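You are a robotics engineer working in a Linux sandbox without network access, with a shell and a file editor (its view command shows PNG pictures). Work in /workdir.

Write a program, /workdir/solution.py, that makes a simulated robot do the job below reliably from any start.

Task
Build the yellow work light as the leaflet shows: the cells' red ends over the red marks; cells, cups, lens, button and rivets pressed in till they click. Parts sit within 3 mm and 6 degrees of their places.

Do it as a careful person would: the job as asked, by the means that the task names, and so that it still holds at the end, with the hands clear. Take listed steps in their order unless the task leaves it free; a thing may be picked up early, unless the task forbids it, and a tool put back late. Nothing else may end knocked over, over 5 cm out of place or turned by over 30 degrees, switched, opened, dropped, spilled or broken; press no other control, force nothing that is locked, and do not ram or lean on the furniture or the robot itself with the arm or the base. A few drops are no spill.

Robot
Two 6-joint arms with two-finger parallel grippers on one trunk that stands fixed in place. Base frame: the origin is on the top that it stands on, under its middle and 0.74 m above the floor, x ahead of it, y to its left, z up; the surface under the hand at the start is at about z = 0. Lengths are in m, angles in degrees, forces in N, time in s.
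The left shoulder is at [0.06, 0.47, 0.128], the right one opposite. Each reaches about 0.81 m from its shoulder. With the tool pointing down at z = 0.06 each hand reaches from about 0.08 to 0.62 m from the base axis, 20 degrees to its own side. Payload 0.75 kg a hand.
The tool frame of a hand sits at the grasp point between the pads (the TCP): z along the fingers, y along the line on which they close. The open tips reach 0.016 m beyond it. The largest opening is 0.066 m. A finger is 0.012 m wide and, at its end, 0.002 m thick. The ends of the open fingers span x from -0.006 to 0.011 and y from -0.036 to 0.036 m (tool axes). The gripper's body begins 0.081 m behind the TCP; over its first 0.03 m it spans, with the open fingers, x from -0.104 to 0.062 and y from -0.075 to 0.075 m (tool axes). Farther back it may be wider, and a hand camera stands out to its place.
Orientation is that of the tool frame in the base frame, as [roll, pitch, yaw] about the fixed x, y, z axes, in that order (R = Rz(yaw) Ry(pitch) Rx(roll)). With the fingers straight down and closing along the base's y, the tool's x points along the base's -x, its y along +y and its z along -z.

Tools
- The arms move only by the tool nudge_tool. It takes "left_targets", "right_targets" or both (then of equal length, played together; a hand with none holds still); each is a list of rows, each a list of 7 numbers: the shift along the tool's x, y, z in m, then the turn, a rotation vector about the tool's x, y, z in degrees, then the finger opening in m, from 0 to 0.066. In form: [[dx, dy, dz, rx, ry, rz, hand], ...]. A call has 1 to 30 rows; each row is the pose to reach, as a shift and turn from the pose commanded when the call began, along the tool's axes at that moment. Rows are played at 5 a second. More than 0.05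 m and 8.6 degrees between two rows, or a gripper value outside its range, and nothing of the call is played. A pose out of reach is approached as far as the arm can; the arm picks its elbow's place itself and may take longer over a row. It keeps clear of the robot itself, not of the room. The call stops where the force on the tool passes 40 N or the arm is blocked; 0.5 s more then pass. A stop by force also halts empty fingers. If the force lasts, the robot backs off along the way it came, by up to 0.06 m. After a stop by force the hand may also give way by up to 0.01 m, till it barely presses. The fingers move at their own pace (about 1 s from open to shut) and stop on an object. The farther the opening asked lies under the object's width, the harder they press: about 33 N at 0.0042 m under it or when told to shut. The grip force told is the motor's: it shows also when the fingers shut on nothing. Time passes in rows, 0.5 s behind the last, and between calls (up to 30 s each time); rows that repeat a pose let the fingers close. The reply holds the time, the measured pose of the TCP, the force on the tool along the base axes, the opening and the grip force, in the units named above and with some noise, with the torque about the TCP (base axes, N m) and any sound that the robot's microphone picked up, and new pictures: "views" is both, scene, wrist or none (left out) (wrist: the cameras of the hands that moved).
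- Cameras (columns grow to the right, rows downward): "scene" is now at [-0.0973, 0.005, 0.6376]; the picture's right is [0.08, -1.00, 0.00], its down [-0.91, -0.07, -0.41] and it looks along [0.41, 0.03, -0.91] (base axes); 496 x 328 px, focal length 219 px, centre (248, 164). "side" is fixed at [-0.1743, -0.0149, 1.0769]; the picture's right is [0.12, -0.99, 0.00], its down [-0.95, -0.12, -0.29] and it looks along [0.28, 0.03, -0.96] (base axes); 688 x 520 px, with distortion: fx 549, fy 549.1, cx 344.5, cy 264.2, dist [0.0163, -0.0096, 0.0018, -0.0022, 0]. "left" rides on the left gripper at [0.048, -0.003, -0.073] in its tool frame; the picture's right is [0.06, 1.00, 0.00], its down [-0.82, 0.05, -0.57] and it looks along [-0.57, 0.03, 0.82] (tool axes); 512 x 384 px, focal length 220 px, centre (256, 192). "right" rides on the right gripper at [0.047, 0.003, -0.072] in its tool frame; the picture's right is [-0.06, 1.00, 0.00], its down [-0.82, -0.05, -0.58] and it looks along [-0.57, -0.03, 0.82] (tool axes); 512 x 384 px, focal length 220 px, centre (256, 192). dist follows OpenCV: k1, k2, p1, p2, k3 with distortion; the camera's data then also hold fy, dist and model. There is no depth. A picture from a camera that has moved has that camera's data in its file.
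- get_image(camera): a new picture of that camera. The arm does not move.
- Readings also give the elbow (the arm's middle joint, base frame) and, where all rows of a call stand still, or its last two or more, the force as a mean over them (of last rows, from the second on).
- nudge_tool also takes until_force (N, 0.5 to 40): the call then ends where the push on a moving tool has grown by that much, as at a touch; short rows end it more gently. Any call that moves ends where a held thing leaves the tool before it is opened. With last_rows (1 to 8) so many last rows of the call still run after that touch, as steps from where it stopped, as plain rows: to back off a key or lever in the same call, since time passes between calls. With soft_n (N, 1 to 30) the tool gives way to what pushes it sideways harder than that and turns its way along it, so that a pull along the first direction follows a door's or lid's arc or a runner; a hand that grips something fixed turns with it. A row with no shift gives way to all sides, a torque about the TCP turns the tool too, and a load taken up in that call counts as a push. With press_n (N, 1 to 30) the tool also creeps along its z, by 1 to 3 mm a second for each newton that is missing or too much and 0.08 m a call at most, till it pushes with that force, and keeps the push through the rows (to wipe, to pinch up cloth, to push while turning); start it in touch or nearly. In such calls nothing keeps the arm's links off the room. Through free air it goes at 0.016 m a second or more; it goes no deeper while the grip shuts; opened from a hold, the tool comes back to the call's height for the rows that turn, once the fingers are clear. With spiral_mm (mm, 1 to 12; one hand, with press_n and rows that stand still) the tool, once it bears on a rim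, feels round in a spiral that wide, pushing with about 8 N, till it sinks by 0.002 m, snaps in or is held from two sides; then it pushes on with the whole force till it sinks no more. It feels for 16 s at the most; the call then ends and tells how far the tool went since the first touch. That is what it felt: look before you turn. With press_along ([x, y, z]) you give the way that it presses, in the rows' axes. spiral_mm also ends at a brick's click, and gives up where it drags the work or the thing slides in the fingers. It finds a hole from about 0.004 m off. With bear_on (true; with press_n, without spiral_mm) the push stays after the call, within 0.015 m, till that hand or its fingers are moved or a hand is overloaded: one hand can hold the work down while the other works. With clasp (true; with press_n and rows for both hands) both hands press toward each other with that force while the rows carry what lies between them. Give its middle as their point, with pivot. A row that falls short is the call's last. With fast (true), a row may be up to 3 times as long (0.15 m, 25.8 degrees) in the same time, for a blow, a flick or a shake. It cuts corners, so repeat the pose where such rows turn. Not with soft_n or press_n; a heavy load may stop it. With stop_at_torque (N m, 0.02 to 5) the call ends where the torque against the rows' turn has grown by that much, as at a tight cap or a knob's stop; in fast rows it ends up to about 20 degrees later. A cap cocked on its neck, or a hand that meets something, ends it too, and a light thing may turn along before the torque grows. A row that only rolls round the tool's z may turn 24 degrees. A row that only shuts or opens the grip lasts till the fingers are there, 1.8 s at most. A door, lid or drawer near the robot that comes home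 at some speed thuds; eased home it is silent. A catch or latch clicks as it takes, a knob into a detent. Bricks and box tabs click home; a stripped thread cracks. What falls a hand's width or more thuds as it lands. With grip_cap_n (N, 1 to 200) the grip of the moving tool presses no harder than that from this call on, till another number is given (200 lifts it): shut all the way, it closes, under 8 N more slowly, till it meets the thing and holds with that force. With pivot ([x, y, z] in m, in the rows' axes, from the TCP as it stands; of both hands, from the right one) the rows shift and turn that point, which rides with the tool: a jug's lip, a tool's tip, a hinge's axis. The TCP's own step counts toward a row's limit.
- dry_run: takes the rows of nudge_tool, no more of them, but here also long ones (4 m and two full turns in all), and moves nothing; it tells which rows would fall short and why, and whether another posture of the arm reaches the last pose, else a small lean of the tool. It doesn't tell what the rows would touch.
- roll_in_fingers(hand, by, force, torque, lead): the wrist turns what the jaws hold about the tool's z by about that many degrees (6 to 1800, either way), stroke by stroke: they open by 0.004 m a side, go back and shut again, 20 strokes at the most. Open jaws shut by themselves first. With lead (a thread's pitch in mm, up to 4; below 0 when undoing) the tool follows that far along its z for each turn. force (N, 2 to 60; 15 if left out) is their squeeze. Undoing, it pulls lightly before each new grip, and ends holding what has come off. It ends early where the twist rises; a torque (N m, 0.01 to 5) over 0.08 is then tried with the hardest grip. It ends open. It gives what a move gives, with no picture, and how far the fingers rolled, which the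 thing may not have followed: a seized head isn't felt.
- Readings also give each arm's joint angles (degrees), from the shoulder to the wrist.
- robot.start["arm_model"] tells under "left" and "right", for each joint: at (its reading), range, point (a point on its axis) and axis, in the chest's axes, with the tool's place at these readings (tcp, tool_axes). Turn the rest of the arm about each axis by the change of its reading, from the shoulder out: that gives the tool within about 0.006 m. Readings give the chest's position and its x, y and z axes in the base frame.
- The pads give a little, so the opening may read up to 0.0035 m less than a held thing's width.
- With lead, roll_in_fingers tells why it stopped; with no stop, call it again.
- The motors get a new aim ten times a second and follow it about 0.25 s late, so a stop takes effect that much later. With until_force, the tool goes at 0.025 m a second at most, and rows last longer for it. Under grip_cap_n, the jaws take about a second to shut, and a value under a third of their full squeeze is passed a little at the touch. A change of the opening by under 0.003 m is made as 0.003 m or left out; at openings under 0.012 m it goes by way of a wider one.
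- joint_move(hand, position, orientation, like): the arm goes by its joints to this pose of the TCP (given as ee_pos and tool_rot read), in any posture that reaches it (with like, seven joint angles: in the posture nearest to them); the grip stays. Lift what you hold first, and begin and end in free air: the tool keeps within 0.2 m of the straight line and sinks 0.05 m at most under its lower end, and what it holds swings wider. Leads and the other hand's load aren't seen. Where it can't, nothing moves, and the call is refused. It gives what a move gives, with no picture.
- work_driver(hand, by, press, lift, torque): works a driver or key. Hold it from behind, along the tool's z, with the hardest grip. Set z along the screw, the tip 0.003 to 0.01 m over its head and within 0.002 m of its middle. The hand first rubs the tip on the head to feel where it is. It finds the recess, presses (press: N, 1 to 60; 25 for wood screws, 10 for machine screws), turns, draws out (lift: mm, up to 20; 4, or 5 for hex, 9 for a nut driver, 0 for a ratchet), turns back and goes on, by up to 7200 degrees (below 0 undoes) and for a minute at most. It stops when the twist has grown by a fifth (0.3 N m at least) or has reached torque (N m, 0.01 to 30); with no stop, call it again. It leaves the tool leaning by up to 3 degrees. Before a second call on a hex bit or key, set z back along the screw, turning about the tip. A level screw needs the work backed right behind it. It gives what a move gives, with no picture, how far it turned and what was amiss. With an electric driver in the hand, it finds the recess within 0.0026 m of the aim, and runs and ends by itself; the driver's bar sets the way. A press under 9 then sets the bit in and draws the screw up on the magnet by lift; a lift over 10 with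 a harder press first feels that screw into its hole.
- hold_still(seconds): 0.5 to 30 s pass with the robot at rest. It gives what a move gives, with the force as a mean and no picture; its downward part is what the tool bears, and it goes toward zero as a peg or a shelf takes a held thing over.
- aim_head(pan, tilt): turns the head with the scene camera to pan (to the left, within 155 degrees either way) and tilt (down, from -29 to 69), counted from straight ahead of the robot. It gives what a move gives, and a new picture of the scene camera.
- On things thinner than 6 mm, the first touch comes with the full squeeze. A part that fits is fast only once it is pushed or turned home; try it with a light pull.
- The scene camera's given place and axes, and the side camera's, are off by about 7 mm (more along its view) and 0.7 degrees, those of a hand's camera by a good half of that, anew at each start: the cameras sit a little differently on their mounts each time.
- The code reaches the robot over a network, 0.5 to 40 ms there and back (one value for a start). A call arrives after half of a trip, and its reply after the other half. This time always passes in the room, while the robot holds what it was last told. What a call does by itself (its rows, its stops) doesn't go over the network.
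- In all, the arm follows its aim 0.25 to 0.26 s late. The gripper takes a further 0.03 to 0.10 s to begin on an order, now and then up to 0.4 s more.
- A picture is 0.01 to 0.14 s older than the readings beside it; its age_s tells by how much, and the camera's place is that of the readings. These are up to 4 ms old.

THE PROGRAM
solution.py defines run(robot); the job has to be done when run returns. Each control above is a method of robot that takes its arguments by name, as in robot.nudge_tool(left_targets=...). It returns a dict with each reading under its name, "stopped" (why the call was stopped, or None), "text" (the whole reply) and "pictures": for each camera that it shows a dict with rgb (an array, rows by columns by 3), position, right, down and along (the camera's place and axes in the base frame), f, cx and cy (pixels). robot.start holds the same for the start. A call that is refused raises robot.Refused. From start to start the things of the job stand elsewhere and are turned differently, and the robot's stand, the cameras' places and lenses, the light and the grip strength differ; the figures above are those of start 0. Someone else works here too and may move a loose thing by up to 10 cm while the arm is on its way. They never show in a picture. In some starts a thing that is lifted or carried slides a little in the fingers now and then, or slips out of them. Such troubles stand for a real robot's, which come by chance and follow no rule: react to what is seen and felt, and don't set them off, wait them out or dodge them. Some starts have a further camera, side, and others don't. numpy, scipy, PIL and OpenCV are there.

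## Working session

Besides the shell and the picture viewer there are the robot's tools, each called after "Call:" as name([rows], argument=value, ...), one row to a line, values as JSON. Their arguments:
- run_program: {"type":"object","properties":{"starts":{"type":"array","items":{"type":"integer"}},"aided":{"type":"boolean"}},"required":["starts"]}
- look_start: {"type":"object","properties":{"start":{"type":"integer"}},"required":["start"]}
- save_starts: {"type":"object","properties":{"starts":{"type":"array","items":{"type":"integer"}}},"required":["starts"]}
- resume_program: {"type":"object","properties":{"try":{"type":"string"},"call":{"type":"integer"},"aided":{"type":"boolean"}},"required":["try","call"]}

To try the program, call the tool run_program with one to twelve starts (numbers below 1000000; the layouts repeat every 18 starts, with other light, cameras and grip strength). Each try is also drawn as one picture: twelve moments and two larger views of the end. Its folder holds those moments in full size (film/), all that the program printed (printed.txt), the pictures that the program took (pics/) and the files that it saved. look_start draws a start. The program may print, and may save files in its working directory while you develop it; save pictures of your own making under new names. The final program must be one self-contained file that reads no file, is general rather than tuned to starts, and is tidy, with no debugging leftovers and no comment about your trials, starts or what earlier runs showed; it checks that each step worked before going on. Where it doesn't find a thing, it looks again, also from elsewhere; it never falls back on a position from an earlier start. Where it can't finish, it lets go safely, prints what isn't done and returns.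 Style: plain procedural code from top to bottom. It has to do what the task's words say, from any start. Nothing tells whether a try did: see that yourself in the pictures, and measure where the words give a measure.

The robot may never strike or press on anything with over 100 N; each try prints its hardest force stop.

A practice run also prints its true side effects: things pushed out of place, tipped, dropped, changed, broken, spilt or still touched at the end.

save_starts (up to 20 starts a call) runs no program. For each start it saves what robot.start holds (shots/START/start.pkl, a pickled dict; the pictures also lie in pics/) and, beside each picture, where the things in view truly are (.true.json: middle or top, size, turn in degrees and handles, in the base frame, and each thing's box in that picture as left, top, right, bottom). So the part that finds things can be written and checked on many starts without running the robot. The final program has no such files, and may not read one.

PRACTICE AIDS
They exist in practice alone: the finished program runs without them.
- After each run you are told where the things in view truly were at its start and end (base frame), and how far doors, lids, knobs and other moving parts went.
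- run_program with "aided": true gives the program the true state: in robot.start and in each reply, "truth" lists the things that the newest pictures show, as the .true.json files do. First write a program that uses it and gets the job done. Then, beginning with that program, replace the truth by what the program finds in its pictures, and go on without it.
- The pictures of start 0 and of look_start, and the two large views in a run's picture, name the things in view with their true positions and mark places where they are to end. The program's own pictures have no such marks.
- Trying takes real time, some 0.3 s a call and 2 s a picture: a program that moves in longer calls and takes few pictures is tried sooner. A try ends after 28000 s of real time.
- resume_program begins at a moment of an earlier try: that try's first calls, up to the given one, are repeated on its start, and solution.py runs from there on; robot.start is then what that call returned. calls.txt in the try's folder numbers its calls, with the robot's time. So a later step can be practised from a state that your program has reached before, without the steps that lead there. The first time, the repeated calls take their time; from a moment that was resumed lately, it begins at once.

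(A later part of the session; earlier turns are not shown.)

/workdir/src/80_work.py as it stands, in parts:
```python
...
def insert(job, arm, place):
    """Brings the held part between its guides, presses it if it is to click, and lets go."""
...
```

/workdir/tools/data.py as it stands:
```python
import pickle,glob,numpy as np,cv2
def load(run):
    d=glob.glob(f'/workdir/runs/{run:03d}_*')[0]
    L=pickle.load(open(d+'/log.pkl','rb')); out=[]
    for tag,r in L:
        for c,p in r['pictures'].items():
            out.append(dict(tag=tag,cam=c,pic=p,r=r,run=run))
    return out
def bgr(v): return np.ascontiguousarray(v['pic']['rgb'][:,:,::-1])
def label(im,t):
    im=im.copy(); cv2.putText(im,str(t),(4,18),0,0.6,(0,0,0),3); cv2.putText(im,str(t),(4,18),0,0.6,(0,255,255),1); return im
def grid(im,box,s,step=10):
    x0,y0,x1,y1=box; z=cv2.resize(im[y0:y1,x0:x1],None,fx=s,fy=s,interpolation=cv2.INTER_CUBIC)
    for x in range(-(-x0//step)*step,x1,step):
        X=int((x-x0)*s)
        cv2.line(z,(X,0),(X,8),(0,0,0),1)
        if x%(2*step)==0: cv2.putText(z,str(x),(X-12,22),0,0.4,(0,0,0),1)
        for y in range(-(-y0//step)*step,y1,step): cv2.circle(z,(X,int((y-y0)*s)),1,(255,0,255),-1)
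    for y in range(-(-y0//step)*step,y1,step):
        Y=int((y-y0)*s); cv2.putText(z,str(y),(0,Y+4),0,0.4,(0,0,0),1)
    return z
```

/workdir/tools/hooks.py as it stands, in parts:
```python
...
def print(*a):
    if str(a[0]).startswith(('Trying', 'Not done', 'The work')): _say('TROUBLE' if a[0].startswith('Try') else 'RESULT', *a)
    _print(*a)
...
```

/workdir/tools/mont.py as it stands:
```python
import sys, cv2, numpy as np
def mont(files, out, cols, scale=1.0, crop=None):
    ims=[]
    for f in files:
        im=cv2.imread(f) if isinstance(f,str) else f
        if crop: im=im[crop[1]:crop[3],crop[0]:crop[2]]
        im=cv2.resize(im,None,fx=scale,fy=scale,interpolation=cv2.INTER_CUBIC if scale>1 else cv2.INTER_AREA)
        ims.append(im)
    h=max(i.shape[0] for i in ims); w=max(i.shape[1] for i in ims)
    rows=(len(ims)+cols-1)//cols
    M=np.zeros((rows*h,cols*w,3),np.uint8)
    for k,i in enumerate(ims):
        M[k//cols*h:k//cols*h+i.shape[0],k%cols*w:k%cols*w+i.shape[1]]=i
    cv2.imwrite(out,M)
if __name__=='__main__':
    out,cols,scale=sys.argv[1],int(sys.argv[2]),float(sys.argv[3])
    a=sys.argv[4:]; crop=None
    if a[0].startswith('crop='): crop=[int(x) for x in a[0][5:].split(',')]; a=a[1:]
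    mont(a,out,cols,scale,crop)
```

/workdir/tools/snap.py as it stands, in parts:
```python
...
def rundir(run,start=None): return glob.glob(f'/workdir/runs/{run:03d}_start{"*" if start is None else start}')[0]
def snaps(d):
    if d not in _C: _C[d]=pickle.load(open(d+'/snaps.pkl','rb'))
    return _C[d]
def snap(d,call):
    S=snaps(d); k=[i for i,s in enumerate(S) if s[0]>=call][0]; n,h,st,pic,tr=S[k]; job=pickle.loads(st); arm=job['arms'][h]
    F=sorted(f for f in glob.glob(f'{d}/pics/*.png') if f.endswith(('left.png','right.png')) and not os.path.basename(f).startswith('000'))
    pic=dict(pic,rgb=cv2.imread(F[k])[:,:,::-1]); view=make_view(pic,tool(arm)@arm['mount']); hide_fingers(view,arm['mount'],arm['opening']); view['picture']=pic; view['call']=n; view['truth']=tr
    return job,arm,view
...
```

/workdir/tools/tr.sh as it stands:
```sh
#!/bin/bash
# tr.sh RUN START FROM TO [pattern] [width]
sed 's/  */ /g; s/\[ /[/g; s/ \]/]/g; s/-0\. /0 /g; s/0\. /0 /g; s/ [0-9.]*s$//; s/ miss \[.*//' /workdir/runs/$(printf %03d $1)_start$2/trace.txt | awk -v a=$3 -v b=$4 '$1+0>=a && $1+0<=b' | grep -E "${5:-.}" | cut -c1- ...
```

```bash
cd /workdir && ls runs/016_start35 | head -30; tools/tr.sh 16 35 355 520 . 200 | head -90
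```

```text
calls.txt
ck_075.pkl
ck_083.pkl
ck_120.pkl
ck_154.pkl
ck_184.pkl
ck_215.pkl
ck_247.pkl
ck_281.pkl
ck_315.pkl
ck_349.pkl
ck_383.pkl
ck_515.pkl
ck_576.pkl
ck_626.pkl
ck_679.pkl
ck_729.pkl
ck_782.pkl
film
film.png
pics
printed.txt
snaps.pkl
solution.py
trace.txt
356 623 align 2 from [-3.5 -0.7 -5.6 -0.3 1. -0.] to [-0.9 1. -0.3 0 0.1 -0.] trim [17 -27 -11 -23 -6 23]
361 630 sink -0.8,1.1,19.8/4 -0.3,0.9,14.0/6 -0.1,1.0,7.5/4 -0.5,0.8,2.8/5 -1.0,0.8,-0.2/4
362 632 grip 55.0 33.3
364 634 hold True step [-0.1 0 0.3 -0.1 0 0.1] open 55.0
367 642 fit back r10 s0.52 n62 step [-0.5 0.8 -0.4 0.2 -0.3 0.3] at [221.3 -26.5 0.1 -147.9]
370 648 hold True step [-0.1 0 0 0 0.1 0.] open 55.0
370 648 track [0 0 0 0 0 0.]
372 652 align 2 from [-0.7 -2.5 -5.7 -0.7 0.4 0.2] to [-0.7 0.1 -0.2 -0.1 -0.1 0.2] trim [16 -40 19 -22 -43 29]
379 662 sink -0.7,0.1,30.3/4 -0.2,0.2,23.5/4 -1.0,0.0,17.9/4 -1.1,-0.2,9.7/4 -1.0,0.6,4.2/4 -1.1,0.6,2.0/11 -1.0,0.7,2.1/9
383 666 track [0 0 0 0 0 0.]
383 666 fit front r6 s0.86 n244 step [-0.3 0.6 -0.2 -0.1 -0.1 -0.] at [220.9 -26. 13.7 -147.9]
383 666 DONE front by hand [0.1 -0.6 -0.1] back [0.207, -0.024, 0.022] -148.0 | cell[13. 0.1 14.] y0 t9; cup[-34.1 0.1 36.] y8 t0; cup[0 0 36.] y120 t0; cup[34.1 -0.1 36.] y124 t0; cup[-68.3 0.2 36.] 
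383 666 STEP 9 lens
387 678 fit lens r28 s0.80 n115 step [0.5 0.6 -1.8 0 -0.2 -0.3] at [430 110.5 -2. 113.3]
387 678 inspect lens True
387 678 plan lens cost 7.6 left open 47 tool [431.4 107.4 18.5 179.9 0.1 113.3] -> [238.9 -15.5 65.3 180 -0.1 -147.9]
390 686 fit lens r9 s0.77 n92 step [-0.9 -0.2 0.9 0 0.3 0.7] at [430.6 109.8 -1.1 113.9]
391 688 align 1 from [-3. 3.5 -9.2 1.2 0.8 -0.6] to [-0.2 0.1 -1.5 0.1 -0.1 -0.2] trim [22 -30 -10 -33 -9 29]
394 692 sink -0.5,0.3,9.8/4 -0.9,0.8,2.3/3 -0.5,0.9,-1.4/4
395 694 grip 35.0 33.1
397 696 hold True step [0.1 0.1 0.3 0 -0.4 -0.3] open 35.0
399 697 reset left [-1 -55 3 1 -11 0]
401 703 fit back r10 s0.92 n234 step [8.2 -7.3 -0.8 0.1 0.1 1.1] at [210.6 -24.6 -0.7 -146.8]
404 708 hold True step [1.2 -0.1 -1.8 -0.1 0.6 0.5] open 34.9
404 708 track [0 0.2 0.3 0 0.1 0.2]
406 713 align 2 from [-1.5 1.6 -5.3 0.6 1. -0.8] to [-0.3 0.1 -0.9 0.1 0.3 0.2] trim [9 -50 18 -5 -32 19]
408 716 sink 0.3,-0.0,4.4/10 0.5,-0.4,4.4/14
411 720 fit back r10 s0.89 n231 step [2.5 -0.1 -0.4 0.2 0.1 -0.6] at [208.6 -26. -0.8 -147.2]
414 725 hold True step [0 0 -0.2 0 0.1 -0.] open 35.0
414 725 track [0 0.6 0.4 0 0 0.2]
417 732 align 3 from [-1.8 2.3 -5.3 0.7 0.3 -0.2] to [0.2 -0.4 -1.1 0.1 0.2 0.] trim [16 -29 -14 -8 -5 19]
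419 735 sink 0.7,-0.4,4.3/10 0.8,-0.9,4.3/16
420 752 TEXT the left tool went since the first touch: [0.002, 0.002, 0.0001]
420 752 feel moved [2. 1.9 0.2 -0.2 -0.2 0.3] F [-0.5 -2. 9.9]
423 754 reset left [-4 -34 0 1 -29 16]
425 757 fit back r10 s0.84 n224 step [2.5 -0.1 -0.7 0.1 -0.2 -0.5] at [206.7 -27.7 -1.1 -147.5]
428 763 hold True step [0.3 0 0 0 0 -0.1] open 34.9
428 763 track [-0.1 0.4 0.6 0 0.1 0.2]
430 768 align 2 from [-1.3 1.4 -5.3 0.6 0.3 0.] to [-0.2 0.2 -2.3 0.3 0 -0.3] trim [27 -28 -6 -35 -14 21]
432 770 sink 0.3,-0.9,4.7/13 0.3,-1.0,4.7/14
435 773 reset left [-4 -33 6 3 -14 -4]
437 776 fit back r10 s0.86 n227 step [2.9 0.1 -0.5 0.1 0 -0.2] at [204.5 -29.6 -1. -147.5]
440 781 hold True step [0.1 0 0 0 0.2 -0.1] open 35.0
440 781 track [0 0 0.4 0 0.1 0.2]
442 786 align 2 from [-0.7 5. -5.4 0.6 0.5 -0.2] to [0.1 -0.4 -1.6 0.2 0.2 -0.2] trim [12 -36 -6 -6 -17 7]
444 788 sink -0.1,0.1,4.8/8 0.4,-1.1,4.7/15
445 805 TEXT the left tool went since the first touch: [0.0051, 0.0018, 0.0]
445 805 feel moved [4.6 1.6 0.3 -0.6 0.6 -1.1] F [-2.5 0.2 9.8]
450 811 press 0.2,-0.0,-0.1/19 0.3,-0.0,-0.1/24 0.4,0.1,-0.2/28 0.8,0.4,-0.3/34 0.7,0.2,0.0/7
453 813 reset left [4 -36 -14 -8 6 7]
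455 816 fit back r10 s0.85 n227 step [-3.4 3.4 -0.4 0 -0.1 -1.3] at [209.3 -30.6 -1. -148.6]
458 822 hold True step [0.3 0 -0.1 0 0.2 0.1] open 34.9
458 822 track [0 0 0.5 0 0.1 0.2]
461 829 align 3 from [-1.4 0 -5.3 0.5 0.5 -0.3] to [0.3 -0.4 -2.1 0.2 0.2 -0.3] trim [19 -43 -18 -17 -1 19]
463 832 sink 0.8,-0.4,4.8/12 1.1,-1.0,4.9/14
468 837 press 0.1,0.1,0.0/14 0.0,0.1,-0.1/16 0.0,0.2,-0.1/24 -0.0,0.4,-0.3/30 -0.3,0.5,0.0/6
471 840 reset left [-6 -50 -9 -2 -4 -4]
473 842 fit back r10 s0.86 n225 step [2.5 0.1 -0.5 0 -0.1 -0.2] at [207.2 -32. -1. -148.6]
476 848 hold True step [0 0 -0.1 0 0.1 0.] open 34.9
476 848 track [0 0 0.4 0 0.1 0.2]
479 855 align 3 from [-2.3 1.7 -5.2 0.6 0.3 -0.2] to [-0.4 0.4 -1.5 0.2 0.2 0.1] trim [19 -44 -24 -22 -12 36]
481 858 sink 0.6,-1.2,4.8/10 1.0,-2.0,5.0/14
482 874 TEXT the left tool went since the first touch: [0.0012, 0.0013, 0.0]
482 874 feel moved [0.8 1.3 0 -0.4 0.8 -0.7] F [-1.3 -0.9 9.9]
487 880 press 0.2,0.0,0.0/11 0.4,0.1,-0.1/18 0.5,0.1,-0.2/24 0.7,0.2,-0.1/25 4.1,1.7,-0.1/4
490 883 reset left [1 -41 -2 1 2 1]
492 886 fit back r10 s0.88 n232 step [-1.1 1. 0.6 -0.9 0.1 -0.2] at [208.7 -32.3 0 -148.6]
495 891 hold True step [0 0 0 0 -0.2 -0.] open 34.9
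495 891 track [0 0.5 -0.6 0 0 0.1]
497 896 align 2 from [0.6 1.8 -4.9 0.8 0 -0.2] to [-0.1 0.3 -1. 0.2 -0.1 0.3] trim [23 -22 -11 -19 -9 43]
499 899 sink 0.2,-0.0,4.8/8 0.5,-0.5,4.7/16
504 904 press -0.1,0.1,-0.1/14 0.0,0.1,-0.2/17 0.0,0.1,-0.2/20 0.1,0.0,-0.3/36 -0.1,-0.1,-0.1/10
505 905 TROUBLE Trying again: the lens does not go in
508 912 hold True step [-0.3 0 0.2 0 0.1 -0.1] open 35.0
511 917 sink -1.8,1.7,3.4/16 -1.9,1.7,3.4/16
515 921 fit lens r12 s0.80 n96 step [-1. 1.8 -1.6 0 0.4 1.3] at [427.5 109.8 -1.6 115.5]
515 921 STEP 9 lens
517 922 reset left [1 -36 -1 -1 -4 2]
519 928 fit lens r28 s0.85 n122 step [1.4 0.1 -0.3 0 -0.3 -0.5] at [426.7 111. -1.9 115.]
519 928 inspect lens True
519 928 plan lens cost 7.6 left open 47 tool [428.2 107.9 18.6 180 0.1 115.] -> [226.7 -22.7 64.6 179.4 0.1 -148.5]
```

```bash
cd /workdir && H=384 python3 tools/snap.py 16 35 1.55 387 401 404 411
```

```text
(no output)
```

View /workdir/v/a.png

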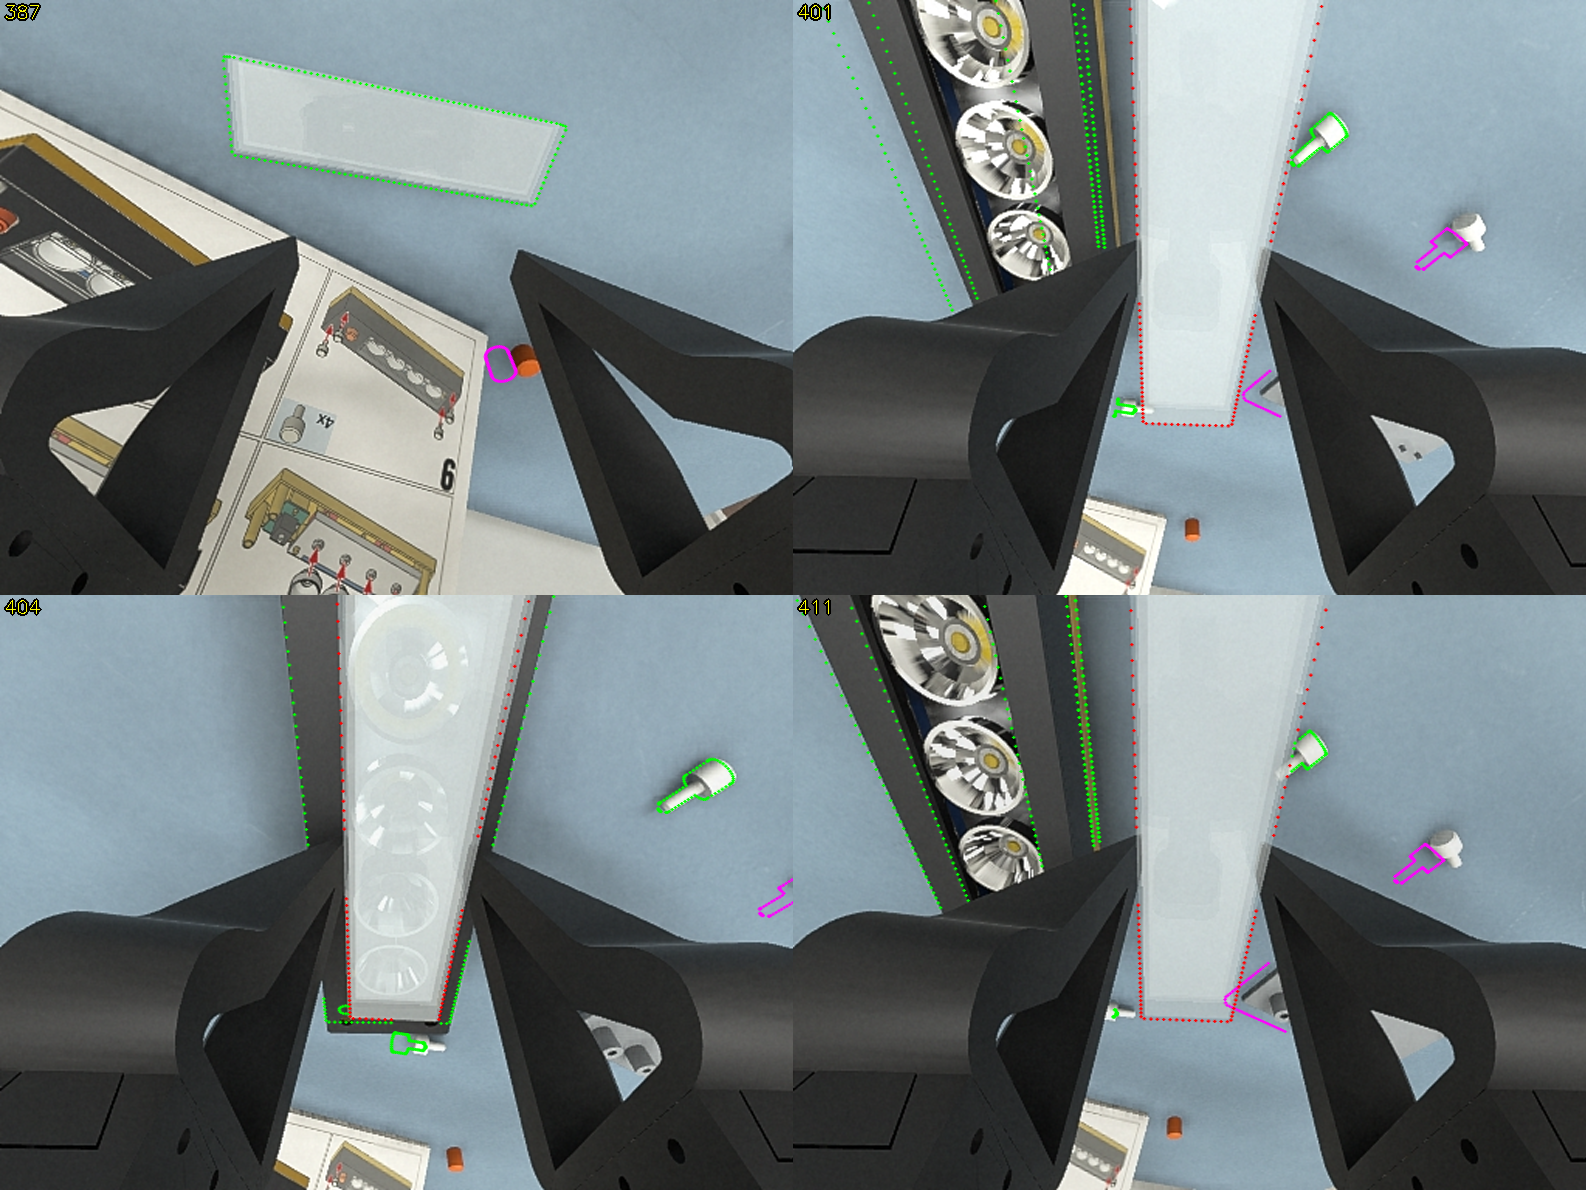

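```bash
cd /workdir && for s in 23 18 35 32; do echo == $s; tools/tr.sh 16 $s 0 140 "solve \w+ [17] |fit back|site|DONE" 210 | head -14; done
```

```text
== 23
 10 22 solve left 1 misfit 0.10 off [0 -0.1 0.1 -0.8 1.1 0.] mount [0 0.1 0 0 0 0.] back [284.6 62.7 -93.9]
 23 52 solve left 7 misfit 1.81 off [0 0.1 0.1 0.8 0 -0.2] mount [0.2 0.7 -0.3 0.3 0 -0.1] back [294.3 62.5 -94.1]
 23 52 site [226. -24. 30.] [(11, 'strip', False), (30, 'lens', False)]
 25 55 site [238. -24. 30.] [(19, 'strip', True), (21, 'lens', False)]
 27 59 site [238. -24. 30.] [(19, 'strip', True), (22, 'lens', True)]
 31 69 fit back r9 s0.86 n249 step [-0.2 0.4 0.2 -0.1 0.3 0.] at [294.7 62.7 0.2 -94.]
 54 102 fit back r12 s0.81 n231 step [-0.4 -0.2 0.2 0 0.2 0.4] at [237.7 -21.8 0.2 -149.6]
 61 116 solve right 1 misfit 0.24 off [-0.5 0.3 -0.2 1.8 -0.1 -2.] mount [-0.2 -0.1 0 -0.1 0.1 0.1] back [236.9 -22.1 -149.8]
 74 147 solve right 7 misfit 0.77 off [-0.7 0.3 -0.3 2.2 -0.2 -2.5] mount [0.1 0.2 0.1 0.1 0 -0.] back [237.2 -21.3 -149.5]
 90 178 fit back r10 s0.87 n86 step [-0.3 0.1 0.3 0 -0.1 -0.] at [237.5 -21.3 0.3 -149.6]
103 197 DONE cell by hand [-0.8 0.3 -0.2] back [0.235, -0.023, 0.022] -149.0 | cell[-59.2 0.6 14.] y-1 t2
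119 226 fit back r10 s0.80 n104 step [0 0.9 0.1 -0.1 0.1 -0.] at [237.3 -22.1 0.2 -149.5]
133 246 DONE cell by hand [0.4 -0.3 -2.2] back [0.236, -0.023, 0.022] -149.0 | cell[-59.2 0.6 14.] y-1 t2; cell[13.9 -0.2 13.] y0 t3
== 18
 10 22 solve right 1 misfit 0.20 off [0 0 0.2 2. 1.7 -0.] mount [0 0.1 0 0.1 0 -0.] back [313.8 -31.5 -94.3]
 23 53 solve right 7 misfit 1.31 off [0 -0.1 0.4 1.3 1.4 -5.2] mount [-0.3 0.7 0 0.3 0.2 0.1] back [316.1 -32.2 -89.2]
 23 53 site [238. -36. 15.] [(38, 'cell', False)]
 25 59 site [238. -36. 15.] [(39, 'cell', True)]
 28 66 fit back r9 s0.91 n268 step [0 -0.3 0 -0.2 -0.1 -0.] at [315.8 -32.2 0 -89.2]
 53 101 fit back r12 s0.90 n261 step [0.3 -0.5 0.6 0.1 0 -0.1] at [237.6 -37.5 0.6 15.]
 58 114 solve left 1 misfit 0.39 off [-0.4 -0.1 -0.4 0.3 3.6 -2.] mount [-0.2 0.5 0.1 0.3 0.1 0.1] back [237. -35.5 15.3]
 72 145 solve left 7 misfit 2.20 off [0.2 0.1 0.1 -1. 1.8 0.] mount [-0.2 0.3 -0.1 0.2 0.1 0.1] back [239.2 -41.6 14.4]
 88 175 fit back r10 s0.91 n83 step [0.1 0.3 0 0 0 0.] at [239.2 -41.3 0 14.5]
100 192 DONE cell by hand [-0.8 -2. -0.] back [0.247, -0.039, 0.022] 13.0 | cell[-58.7 -0.8 14.] y1 t1
118 222 fit back r10 s0.84 n104 step [-0.2 -0.5 -0.4 0.2 0.1 -0.1] at [239.2 -40.6 -0.2 13.7]
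132 242 DONE cell by hand [0 0.2 -1.7] back [0.246, -0.036, 0.022] 14.0 | cell[14.6 0.5 13.] y0 t9; cell[-58.7 0.2 14.] y0 t1
== 35
 10 22 solve right 1 misfit 0.22 off [0 0.4 0 -1.7 -2.2 0.] mount [0 -0.1 0 -0.1 0 0.] back [289.5 -52.9 83.3]
 23 55 solve right 7 misfit 0.90 off [0 0.4 0 -2.2 -2.7 -1.2] mount [-0.1 0.6 -0.1 0.3 0 0.] back [291.7 -51.7 84.5]
 23 55 site [238. -36. 15.] [(20, 'cup', False)]
 25 59 site [226. -24. 30.] []
 29 69 fit back r9 s0.92 n266 step [0.1 0.1 0 0.2 0 0.] at [291.6 -51.6 0 84.5]
 54 105 fit back r12 s0.94 n264 step [-0.1 0.7 0.5 -0.1 -0.1 -0.] at [224.5 -25.5 0.5 -149.7]
 59 119 solve left 1 misfit 0.52 off [0.9 0.3 -0.8 0.2 -0.1 5.1] mount [0.1 0.5 0 0.3 -0.1 -0.] back [222.4 -23.5 -149.3]
 75 153 solve left 7 misfit 0.99 off [0.9 0 -0.4 -0.1 0.4 4.4] mount [-0.2 -0.7 0.1 -0.2 0.1 0.1] back [220.6 -20.3 -148.5]
107 211 fit back r10 s0.92 n104 step [0.1 -0.1 0.3 0 0.1 -0.] at [220.5 -20.3 0.3 -148.5]
120 230 DONE cell by hand [0.2 0.6 1.6] back [0.212, -0.022, 0.022] -149.0 | cell[-58.7 1.4 14.] y-1 t100
140 267 fit back r10 s0.81 n109 step [-0.3 -0.1 -0.3 0 -0.2 -0.] at [220.7 -19.7 -0.1 -148.3]
== 32
 10 23 solve left 1 misfit 0.14 off [0 0.3 0.2 1.7 0.2 -0.1] mount [0 0.1 0 0 0 0.] back [182.5 38.8 156.2]
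 23 57 solve left 7 misfit 1.24 off [0 0.2 0.3 1.8 0.2 -0.5] mount [0 -0.1 0 -0.1 0 -0.] back [182.4 39.2 156.5]
 23 57 site [238. 36. 165.] []
 27 70 fit back r9 s0.91 n262 step [0 0.1 0.1 0 -0.1 -0.] at [182.3 39.1 0.1 156.5]
 50 102 fit back r12 s0.92 n260 step [-0.2 -0.3 0.1 0.1 -0.3 0.] at [237.2 37. 0.1 165.]
 56 114 solve right 1 misfit 0.65 off [-1.2 0.4 -1.1 2.7 2.4 -2.5] mount [-0.2 0.8 0.1 0.5 0.1 0.1] back [233.8 34.2 163.9]
 71 148 solve right 7 misfit 1.64 off [-1.3 -0.1 -0.3 2.7 1.7 -3.2] mount [-0.5 0.1 0 0 0.2 0.1] back [234.5 35. 164.2]
 87 180 fit back r10 s0.89 n82 step [-2.1 -3. -0.3 0 -0.1 0.8] at [237.3 37.3 -0.3 165.]
102 204 DONE cell by hand [-1.7 1.7 -1.3] back [0.235, 0.035, 0.022] 165.0 | cell[-58.9 -0.3 14.] y1 t1
122 240 fit back r10 s0.84 n95 step [0.2 0.4 0.3 0 0.2 0.] at [236.8 38.5 0 165.4]
136 262 DONE cell by hand [0.8 1.7 -1.7] back [0.235, 0.036, 0.022] 165.0 | cell[-58.9 -0.3 14.] y0 t1; cell[14.3 0.7 14.] y0 t1
```

```bash
cd /workdir && for s in 23 18 35; do echo == $s; tools/tr.sh 16 $s 100 900 "fit back|plan|DONE" 118 | sed 's/ open.*//; s/ by hand.* back/ back/; s/|.*//' | head -64; done
```

```text
== 23
103 197 DONE cell back [0.235, -0.023, 0.022] -149.0 
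105 201 plan cell cost 2.1 left
119 226 fit back r10 s0.80 n104 step [0 0.9 0.1 -0.1 0.1 -0.] at [237.3 -22.1 0.2 -149.5]
133 246 DONE cell back [0.236, -0.023, 0.022] -149.0 
137 253 plan switch cost 8.5 left
152 281 fit back r10 s0.84 n223 step [0.2 0.5 0.2 0 0 -0.] at [237.7 -22.3 0.4 -149.5]
163 299 fit back r10 s0.84 n208 step [-0.7 -1.2 0.8 0.1 0 -1.] at [237.1 -19.4 0.6 -150.9]
174 317 DONE switch back [0.235, -0.02, 0.022] -151.0 
178 323 plan strip cost 0.7 right
195 355 fit back r10 s0.86 n153 step [-0.2 -1.2 -1.1 0.1 -0.2 0.3] at [236.6 -18.7 -0.8 -150.5]
208 376 DONE strip back [0.235, -0.02, 0.022] -150.0 
210 380 plan cup cost 0.4 right
222 400 fit back r10 s0.80 n115 step [0.2 -0.7 -0.7 0.2 -0.1 -0.1] at [236.5 -18.1 -0.9 -150.6]
235 422 fit back r10 s0.94 n134 step [0.5 -0.2 0.6 -0.6 0.2 0.] at [236.3 -18.1 -0.4 -150.6]
251 445 DONE cup back [0.235, -0.02, 0.022] -150.0 
255 450 plan cup cost 0.5 right
268 470 fit back r10 s0.95 n140 step [0.2 0 0.2 0.1 0.2 -0.1] at [236.7 -18.4 -0.2 -150.1]
282 491 DONE cup back [0.235, -0.019, 0.022] -150.0 
286 495 plan cup cost 0.8 right
298 514 fit back r10 s0.84 n143 step [0.8 -0.1 0.3 -0.1 -0.2 0.] at [236.3 -18.4 -0.1 -150.1]
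311 532 DONE cup back [0.235, -0.019, 0.022] -150.0 
314 539 plan cup cost 2.7 right
328 567 fit back r10 s0.85 n153 step [0 0.1 0.1 0.3 -0.1 0.1] at [236.9 -17.6 0 -150.2]
339 586 fit back r10 s0.82 n166 step [1.9 1.4 0.1 -0.2 0.3 0.4] at [235.9 -19.6 -0.2 -149.9]
353 623 fit back r10 s0.79 n164 step [3.3 -1.3 0.3 0.6 0.3 0.1] at [232.5 -19.7 0 -149.7]
362 638 fit back r10 s0.84 n171 step [1.8 0 0.7 -0.3 -0.2 -0.3] at [231.2 -20.7 0.2 -150.]
377 675 DONE cup back [0.229, -0.023, 0.022] -150.0 
381 681 plan front cost 1.1 right
397 706 fit back r10 s0.71 n140 step [-0.2 0.8 -0.3 0.1 0.1 -0.1] at [230.6 -21.6 -0.2 -150.]
415 734 DONE front back [0.228, -0.023, 0.022] -150.0 
418 743 plan lens cost 7.9 left
439 778 plan lens cost 7.9 left
454 805 fit back r10 s0.92 n218 step [2. 0.4 -1.2 -0.1 -0.3 0.1] at [229.1 -23. -1.4 -149.8]
464 822 fit back r10 s0.90 n207 step [1.2 0.2 -0.5 0.4 0.1 -0.2] at [229.1 -22.8 -1.6 -150.]
478 859 fit back r10 s0.90 n199 step [3.6 -5.9 -0.1 0 0.1 1.5] at [224. -19.7 -1.3 -148.8]
488 876 fit back r10 s0.89 n200 step [2. 0.4 0.1 -0.8 0.2 0.] at [222.7 -21.3 -1. -148.8]
506 916 fit back r10 s0.90 n207 step [-0.9 3.2 -0.3 0.8 0.2 -1.1] at [225.1 -23.5 -1.5 -150.]
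522 940 fit back r10 s0.90 n205 step [0 -0.5 -0.4 0.1 0.2 0.] at [224.8 -23. -1.5 -150.]
538 965 DONE lens back [0.226, -0.023, 0.022] -150.0 
540 970 plan button cost 4.4 left
553 995 fit back r10 s0.92 n101 step [-0.2 1.1 0.4 -0.6 0.5 -0.] at [228.6 -22.9 -0.6 -150.2]
567 1018 fit back r10 s0.94 n125 step [0.1 -0.1 0.1 0.2 -0.2 -0.1] at [228.2 -23.3 -0.7 -150.2]
585 1045 DONE button back [0.226, -0.024, 0.022] -150.0 
587 1049 plan rivet cost inf
587 1049 plan rivet cost 2.1 left
609 1086 plan rivet cost 10.6 left
623 1116 fit back r10 s0.74 n178 step [0.6 -0.8 0.5 0 -0.3 0.1] at [227.4 -24. -0.3 -149.7]
635 1136 fit back r10 s0.75 n179 step [0.2 0.1 -0.1 0 -0.1 0.4] at [226.8 -24.4 -0.4 -149.5]
650 1161 fit back r10 s0.83 n315 step [-1.2 -1. -0.6 -0.3 0 -0.3] at [227.3 -23.1 -0.8 -149.9]
660 1176 DONE rivet back [0.226, -0.025, 0.022] -150.0 
664 1181 plan rivet cost 12.5 left
680 1214 fit back r10 s0.95 n231 step [0.6 0.9 -0.3 0.5 0.1 0.3] at [227.2 -24.2 -1.1 -149.7]
695 1241 fit back r10 s0.91 n169 step [-0.2 -0.8 1.4 -0.1 -0.5 -0.1] at [226.9 -23. -0.1 -149.8]
704 1254 DONE rivet back [0.226, -0.025, 0.022] -150.0 
708 1260 plan rivet cost 9.3 left
720 1282 fit back r10 s0.67 n68 step [-0.6 1. -0.1 0.1 0.3 0.6] at [228. -23.6 -0.2 -149.3]
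732 1302 fit back r10 s0.66 n67 step [0 1.4 -0.6 -0.1 -0.2 -0.3] at [228.6 -24.5 -0.2 -149.8]
749 1330 fit back r10 s0.77 n283 step [-0.3 -0.4 -0.9 -0.9 -0.4 -0.3] at [228.4 -23.2 -0.8 -150.2]
757 1343 DONE rivet back [0.225, -0.024, 0.022] -150.0 
759 1347 plan rivet cost 11.6 left
774 1375 fit back r10 s0.73 n173 step [0.3 0.1 0.2 0.8 0.2 0.2] at [228.2 -23.5 -0.6 -150.]
== 18
100 192 DONE cell back [0.247, -0.039, 0.022] 13.0 
104 198 plan cell cost 2.3 left
118 222 fit back r10 s0.84 n104 step [-0.2 -0.5 -0.4 0.2 0.1 -0.1] at [239.2 -40.6 -0.2 13.7]
132 242 DONE cell back [0.246, -0.036, 0.022] 14.0 
136 248 plan switch cost 1.2 left
150 271 fit back r10 s0.84 n60 step [0 2.7 0 -0.2 -0.1 0.4] at [238.4 -37.8 -0.1 14.]
164 295 DONE switch back [0.246, -0.036, 0.022] 14.0 
169 305 plan strip cost 2.9 right
181 327 fit back r10 s0.94 n164 step [-1.3 4.9 0.1 0.2 0.2 0.7] at [236.1 -32.9 -0.2 14.7]
196 351 fit back r10 s0.82 n111 step [-5.4 -9.2 0.5 0 -0.1 2.3] at [233.3 -42.7 0.3 17.]
209 372 DONE strip back [0.242, -0.046, 0.022] 16.0 
211 376 plan cup cost 0.7 right
224 399 fit back r10 s0.94 n145 step [-0.9 0.3 0.7 0.2 -0.1 0.1] at [232.5 -42.7 0.4 17.]
238 420 DONE cup back [0.242, -0.046, 0.022] 16.0 
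240 424 plan cup cost 0.9 right
252 444 fit back r10 s0.91 n179 step [-0.2 0.2 0.2 0.1 0.2 0.] at [232.6 -42.8 0.6 16.8]
270 470 fit back r10 s0.92 n344 step [-0.2 0.1 0.1 0 -0.1 -0.1] at [232.9 -42.5 0.9 16.9]
286 493 plan cup cost 1.0 left
296 519 plan cup cost 1.0 left
307 547 plan cup cost 1.0 left
318 574 plan cup cost 1.0 left
329 601 plan cup cost 1.0 left
339 627 plan cup cost 1.0 left
== 35
107 211 fit back r10 s0.92 n104 step [0.1 -0.1 0.3 0 0.1 -0.] at [220.5 -20.3 0.3 -148.5]
120 230 DONE cell back [0.212, -0.022, 0.022] -149.0 
124 236 plan cell cost 2.7 left
140 267 fit back r10 s0.81 n109 step [-0.3 -0.1 -0.3 0 -0.2 -0.] at [220.7 -19.7 -0.1 -148.3]
154 288 DONE cell back [0.211, -0.022, 0.022] -150.0 
158 294 plan switch cost 1.1 left
172 318 fit back r10 s0.84 n86 step [0 -0.4 -0.3 -0.1 0 0.] at [220.4 -18.7 -0.2 -148.7]
184 338 DONE switch back [0.212, -0.022, 0.022] -150.0 
190 351 plan strip cost 1.2 right
203 376 fit back r10 s0.90 n96 step [-0.3 7.4 0.6 0 -0.2 -1.1] at [224.4 -25.6 0.4 -149.7]
215 394 DONE strip back [0.212, -0.022, 0.022] -150.0 
219 399 plan cup cost 0.3 right
232 419 fit back r10 s0.94 n141 step [0 0.8 -1. -0.2 0.1 -0.1] at [225. -25.9 -0.1 -149.9]
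247 441 DONE cup back [0.212, -0.022, 0.022] -150.0 
251 446 plan cup cost 0.5 right
264 467 fit back r10 s0.95 n142 step [-0.2 -0.2 0.3 0.6 0.1 -0.] at [225.6 -24.5 0.1 -150.]
281 494 DONE cup back [0.212, -0.022, 0.022] -150.0 
286 504 plan cup cost 1.0 left
298 524 fit back r10 s0.84 n192 step [1.2 -7.6 0.1 -0.9 0.1 1.1] at [221.3 -18.9 0 -148.6]
315 548 DONE cup back [0.212, -0.02, 0.022] -149.0 
318 558 plan cup cost 1.0 right
333 583 fit back r10 s0.76 n161 step [2.1 3.3 0.5 -0.3 0 -1.] at [220.2 -21.5 0.2 -149.]
349 605 DONE cup back [0.208, -0.023, 0.022] -148.0 
351 611 plan front cost 1.5 right
367 642 fit back r10 s0.52 n62 step [-0.5 0.8 -0.4 0.2 -0.3 0.3] at [221.3 -26.5 0.1 -147.9]
383 666 DONE front back [0.207, -0.024, 0.022] -148.0 
387 678 plan lens cost 7.6 left
401 703 fit back r10 s0.92 n234 step [8.2 -7.3 -0.8 0.1 0.1 1.1] at [210.6 -24.6 -0.7 -146.8]
411 720 fit back r10 s0.89 n231 step [2.5 -0.1 -0.4 0.2 0.1 -0.6] at [208.6 -26. -0.8 -147.2]
425 757 fit back r10 s0.84 n224 step [2.5 -0.1 -0.7 0.1 -0.2 -0.5] at [206.7 -27.7 -1.1 -147.5]
437 776 fit back r10 s0.86 n227 step [2.9 0.1 -0.5 0.1 0 -0.2] at [204.5 -29.6 -1. -147.5]
455 816 fit back r10 s0.85 n227 step [-3.4 3.4 -0.4 0 -0.1 -1.3] at [209.3 -30.6 -1. -148.6]
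473 842 fit back r10 s0.86 n225 step [2.5 0.1 -0.5 0 -0.1 -0.2] at [207.2 -32. -1. -148.6]
492 886 fit back r10 s0.88 n232 step [-1.1 1. 0.6 -0.9 0.1 -0.2] at [208.7 -32.3 0 -148.6]
519 928 plan lens cost 7.6 left
533 952 fit back r10 s0.84 n227 step [3.8 -0.2 -0.5 1. -0.2 -0.2] at [205.6 -34.5 -1. -148.8]
546 973 fit back r10 s0.83 n217 step [1.3 0.1 -0.3 -0.1 -0.1 -0.3] at [204.4 -35.2 -0.9 -148.8]
564 1000 fit back r10 s0.97 n79 step [-1.4 -0.4 0.1 -0.3 0.1 -0.1] at [205.2 -34.7 -0.5 -148.6]
581 1028 plan lens cost 9.2 right
594 1050 fit back r10 s0.79 n157 step [-0.3 8. 0.4 0.1 -0.1 -1.3] at [209.6 -41.3 -0.1 -149.9]
614 1081 fit back r10 s0.90 n67 step [-1.3 0.2 0 0 0.1 -0.1] at [210.1 -40.9 0.1 -149.9]
630 1103 plan lens cost 11.5 right
645 1126 fit back r10 s0.83 n223 step [-22.5 -0.5 -0.5 -0.5 0.1 -0.1] at [229.3 -29.2 -0.5 -150.]
666 1157 fit back r10 s0.91 n66 step [-1.3 0.2 0.1 0.4 0.1 0.] at [231.1 -28.7 -0.1 -150.1]
683 1181 plan lens cost 13.0 right
697 1203 fit back r10 s0.80 n204 step [-1.5 -0.7 -0.2 -0.1 0.1 0.2] at [232. -27.4 -0.3 -150.]
715 1230 fit back r10 s0.90 n67 step [0 -0.4 0 0.1 0.2 0.] at [230.6 -27.7 0.1 -149.9]
733 1256 plan lens cost 13.0 right
747 1278 fit back r10 s0.92 n214 step [2.2 0.4 -0.3 -0.4 0.1 0.] at [228.9 -29.1 -0.3 -149.9]
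770 1312 fit back r10 s0.89 n65 step [-1.2 0.5 0.1 0.4 0 -0.] at [231.8 -27.8 0 -149.9]
786 1335 plan lens cost 11.8 right
801 1358 fit back r10 s0.87 n197 step [0.1 -0.4 -0.6 -0.4 0 0.] at [231.6 -27.5 -0.7 -149.9]
819 1385 fit back r10 s0.90 n65 step [-1.3 0.2 0.2 0.4 0.2 0.] at [231.8 -27.9 0 -149.9]
```

```bash
cd /workdir && tools/tr.sh 16 32 136 175 . 250 | head -30; echo; tools/tr.sh 16 23 424 442 . 250; sed -n '146,156p' runs/016_start32/calls.txt | cut -c1-200
```

```text
136 262 track [0 -1. 0.3 0.1 0 -0.3]
136 262 DONE cell by hand [0.8 1.7 -1.7] back [0.235, 0.036, 0.022] 165.0 | cell[-58.9 -0.3 14.] y0 t1; cell[14.3 0.7 14.] y0 t1
136 262 STEP 2 switch
138 264 reset left [-2 -24 6 -1 -18 -12]
142 276 fit switch r28 s0.93 n139 step [-2.9 -1.5 0.2 -0.1 0 95.3] at [432.1 -72.4 0.2 95.3]
142 276 fit rivet r28 s0.79 n22 step [0 -12.7 17.5 -38.7 0 -0.] at [411.5 54.4 0 -38.7]
142 276 inspect switch True
142 276 plan switch cost 1.0 right open 27 tool [431.7 -68.9 23.2 -179.9 0 -84.7] -> [162. 59.7 45. 179.9 0.1 -14.9]
145 282 fit switch r9 s0.87 n102 step [0 -0.3 -0.6 0 -0.1 -0.] at [432.4 -72.4 -0.4 95.2]
146 284 align 1 from [-3.5 -3.2 -11. -1.1 1. 0.1] to [0.5 0.9 0.7 0.2 0 0.2] trim [13 -33 -28 -15 3 33]
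150 289 sink -0.5,-0.5,18.4/4 -0.6,-0.6,12.8/5 -0.4,-0.3,7.7/5 -1.3,-0.5,-0.1/3
151 291 grip 14.7 33.2
153 292 hold True step [-0.4 0 0.7 -0.1 0 0.] open 14.7
155 294 reset right [-2 -43 -5 7 -2 -5]
156 298 TEXT stopped in row 14 (right hand): the held thing left the tool; the commanded pose is now the measured one
156 298 TROUBLE Trying again: stopped in row 14 (right hand): the held thing left the tool; the commanded pose is now the measured one
159 302 STEP 2 switch
161 304 reset right [0 -34 -20 -9 5 -4]
165 315 fit switch r28 s0.19 n35 step [5.5 -17.2 0.5 1.8 0.7 6.2] at [154.3 76.2 52.6 170.1]
165 315 fit strip r28 s0.85 n95 step [3.4 2.6 0.1 0 0.1 179.4] at [70.3 -85.8 0.1 -174.6]
165 315 fit switch r28 s0.19 n35 step [5.5 -17.2 0.5 1.8 0.7 6.2] at [154.3 76.2 52.6 170.1]
167 318 fit switch r28 s0.25 n35 step [4.4 -18. 1.2 0.3 0.5 7.3] at [155.6 76.8 53.3 171.2]
167 318 fit switch r28 s0.25 n35 step [4.4 -18. 1.2 0.3 0.5 7.3] at [155.6 76.8 53.3 171.2]
167 318 inspect switch False
167 318 STEP 2 switch
169 324 stock leaf [502.8 3.4 0.] back(237,40) front(432,-371) stand(226,285) strip(70,-86) lens(335,-147) button(283,163) cup(192,-112) cup(275,-317) cup(218,-361) cup(273,-234) rivet(198,242) rivet(413,276) rivet(329,144) rivet(411,54) switch(69,12
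171 329 fit switch r28 s0.11 n16 step [-9.7 -5.3 0 0 0 -7.] at [58.8 115.1 0 -7.]
171 329 fit switch r28 s0.11 n16 step [-9.7 -5.3 0 0 0 -7.] at [58.8 115.1 0 -7.]
173 332 fit switch r28 s0.12 n15 step [-1.2 0 0 0 0 82.3] at [67.3 120.3 0 82.3]
173 332 fit switch r28 s0.12 n15 step [-1.2 0 0 0 0 82.3] at [67.3 120.3 0 82.3]

426 760 sink 0.3,-0.0,9.9/4 -0.4,0.6,3.4/4 0.1,-0.0,0.2/4
427 761 grip 34.9 33.0
429 763 hold True step [-2.1 0 -1.2 0 1.9 0.2] open 35.0
431 764 reset left [2 -57 8 -2 -14 3]
432 767 TEXT stopped in row 7 (left hand): the held thing left the tool; the commanded pose is now the measured one
432 767 TROUBLE Trying again: stopped in row 7 (left hand): the held thing left the tool; the commanded pose is now the measured one
435 772 STEP 9 lens
437 774 reset left [-1 -38 -8 6 2 2]
439 778 fit lens r28 s0.90 n116 step [14. -22. -3.5 0 0.2 -16.7] at [398.6 31.9 -3.5 52.1]
439 778 inspect lens True
439 778 plan lens cost 7.9 left open 47 tool [396.5 29.2 17. -180 0.2 52.1] -> [248.2 -11.2 65.1 -179.8 0 -150.]
442 786 fit lens r9 s0.85 n98 step [-3.1 0.6 -0.4 0.1 -0.3 -0.1] at [396.3 29.8 -3.8 52.1]
146 284.1 s nudge_tool
147 285.4 s nudge_tool
148 286.7 s nudge_tool
149 288.1 s nudge_tool
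150 289.4 s nudge_tool
151 290.6 s nudge_tool
152 291.7 s nudge_tool
153 292.4 s nudge_tool
154 293.4 s nudge_tool
155 294.2 s joint_move
156 298.0 s nudge_tool
```

```bash
cd /workdir && tools/tr.sh 16 18 252 286 . 300; grep -c "heard" runs/016_start*/trace.txt; grep -h "heard" runs/016_start*/trace.txt | sed 's/.*TEXT//' | sort | uniq -c
```

```text
252 444 fit back r10 s0.91 n179 step [-0.2 0.2 0.2 0.1 0.2 0.] at [232.6 -42.8 0.6 16.8]
255 449 hold False step [0 0 0 0 0 -0.] open 28.4
255 449 track [0.1 0.6 -0.4 -0.2 0.1 0.1]
257 454 align 2 from [-0.8 -2.8 -4.9 -0.6 0.2 -0.2] to [-0.2 -0.3 -0.8 0.1 0 0.] trim [16 -21 -10 -17 -2 13]
259 457 sink -0.1,-0.2,3.3/5 0.2,0.6,3.1/10
264 462 press -0.1,-0.1,-0.1/12 -0.1,0.0,-0.2/21 -0.2,0.0,-0.3/24 -0.4,-0.4,-1.7/28 -0.2,-0.8,-1.4/8
268 467 track [0.4 -0.5 0.7 0 0 0.]
268 467 tamp back [0.242, -0.046, 0.022] 16.0 | strip[-16.8 -0.4 25.] y0 t0; cell[14.6 0 13.] y0 t9; cell[-58.2 0.1 14.] y0 t1; cup[-67.7 -0.3 36.] y-44 t0; cup[-33.2 0.2 37.] y54 t0
270 470 fit back r10 s0.92 n344 step [-0.2 0.1 0.1 0 -0.1 -0.1] at [232.9 -42.5 0.9 16.9]
272 475 align 1 from [-0.9 -2.7 -6.3 -0.8 0.3 0.1] to [-0.4 -1.2 -2.1 -0.5 -0.1 -0.2] trim [8 -27 -9 2 -18 -1]
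274 478 sink -0.4,1.5,11.5/8 -0.3,1.9,11.3/19
279 483 TEXT stopped in row 3 (right hand): the force on the tool passed its limit at 40 N (the readings are from after the stop); the commanded pose is now the measured one
280 484 press -0.1,-0.0,0.0/15 -0.4,-1.5,-2.2/21 -0.5,-1.8,-2.5/28 -0.5,-2.0,-2.7/29 -0.5,-2.3,-1.0/2 -0.4,-2.0,-0.5/4
282 487 STEP 5 cup
284 489 reset right [-5 -32 8 0 -16 -5]
286 493 fit cup r28 s0.72 n26 step [-0.2 -0.4 0.9 0 -0.1 -0.] at [200.6 -52.5 28.5 76.7]
286 493 inspect cup True
286 493 plan cup cost 1.0 left open 41 tool [204. -53.5 52. 179.6 0.1 166.7] -> [197.5 -54.2 52. -179.9 0.2 31.9]
runs/016_start18/trace.txt:3
runs/016_start23/trace.txt:11
runs/016_start32/trace.txt:2
runs/016_start35/trace.txt:6
     22  heard: snap
```

```bash
cd /workdir && tools/tr.sh 16 18 282 350 "fit cup|TROUBLE" 200 | head; python3 - <<'E'
import sys; sys.path.insert(0,'tools')
from snap import *
d=rundir(16,18)
for s in snaps(d):
    if 250<=s[0]<=300 and s[4]:
        T=s[4]['things'] if isinstance(s[4],dict) else s[4]
        print(s[0],[(t['name'],t['centre'],t['tilt'],t['size']) for t in T if 'cup' in t['name'] and t['centre'][2]>0.02])
ims=[]
for c in (255,268,286,289):
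    job,arm,view=snap(d,c); ims.append(label(cv2.resize(np.ascontiguousarray(view['picture']['rgb'][:260,106:406,::-1]),None,fx=2.6,fy=2.6,interpolation=cv2.INTER_CUBIC),str(view['call'])))
mont(ims,'/workdir/v/a.png',2)
E
```

```text
286 493 fit cup r28 s0.72 n26 step [-0.2 -0.4 0.9 0 -0.1 -0.] at [200.6 -52.5 28.5 76.7]
291 507 fit cup r9 s0.45 n23 step [-3.8 -3.4 -2.1 2.1 -0.4 0.] at [203. -57. 26.4 76.7]
291 507 TROUBLE Trying again: the cup has moved
296 519 fit cup r28 s0.80 n29 step [1. 0.2 0.5 0.1 -0.1 -0.] at [200.7 -51.5 29. 76.7]
301 533 fit cup r9 s0.20 n11 step [-2.3 5.5 -0.2 -0.3 0.1 -0.] at [194.8 -52.5 28.8 76.7]
301 533 TROUBLE Trying again: the cup has moved
307 547 fit cup r28 s0.75 n29 step [-0.6 0.3 0.1 0.1 0 -0.] at [200.3 -52. 29.1 76.7]
312 561 fit cup r9 s0.20 n13 step [3.6 -4.3 -1.6 -0.5 -0.5 0.] at [205.2 -49.5 27.5 76.7]
312 561 TROUBLE Trying again: the cup has moved
318 574 fit cup r28 s0.78 n29 step [0.3 0.1 0.1 0.1 0 0.] at [200.2 -51.6 29.2 76.7]
250 [('beam cup', [0.177, -0.065, 0.036], 0, [0.03, 0.029, 0.016]), ('beam cup', [0.051, -0.262, 0.03], 0, [0.03, 0.029, 0.016])]
252 [('beam cup', [0.177, -0.065, 0.036], 0, [0.03, 0.029, 0.016]), ('beam cup', [0.193, -0.058, 0.067], 1, [0.03, 0.029, 0.016])]
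255 [('beam cup', [0.177, -0.065, 0.036], 0, [0.03, 0.029, 0.016]), ('beam cup', [0.209, -0.058, 0.04], 1, [0.03, 0.029, 0.016])]
268 [('beam cup', [0.177, -0.065, 0.036], 0, [0.03, 0.029, 0.016]), ('beam cup', [0.21, -0.055, 0.037], 0, [0.03, 0.029, 0.016])]
270 [('beam cup', [0.177, -0.065, 0.036], 0, [0.03, 0.029, 0.016]), ('beam cup', [0.21, -0.055, 0.037], 0, [0.03, 0.029, 0.016])]
286 [('beam cup', [0.177, -0.065, 0.036], 0, [0.03, 0.029, 0.016]), ('beam cup', [0.21, -0.056, 0.037], 0, [0.03, 0.029, 0.016])]
291 [('beam cup', [0.177, -0.065, 0.036], 0, [0.03, 0.029, 0.016]), ('beam cup', [0.21, -0.055, 0.038], 2, [0.03, 0.029, 0.016])]
296 [('beam cup', [0.177, -0.065, 0.036], 0, [0.03, 0.029, 0.016]), ('beam cup', [0.209, -0.055, 0.037], 0, [0.03, 0.029, 0.016])]
```

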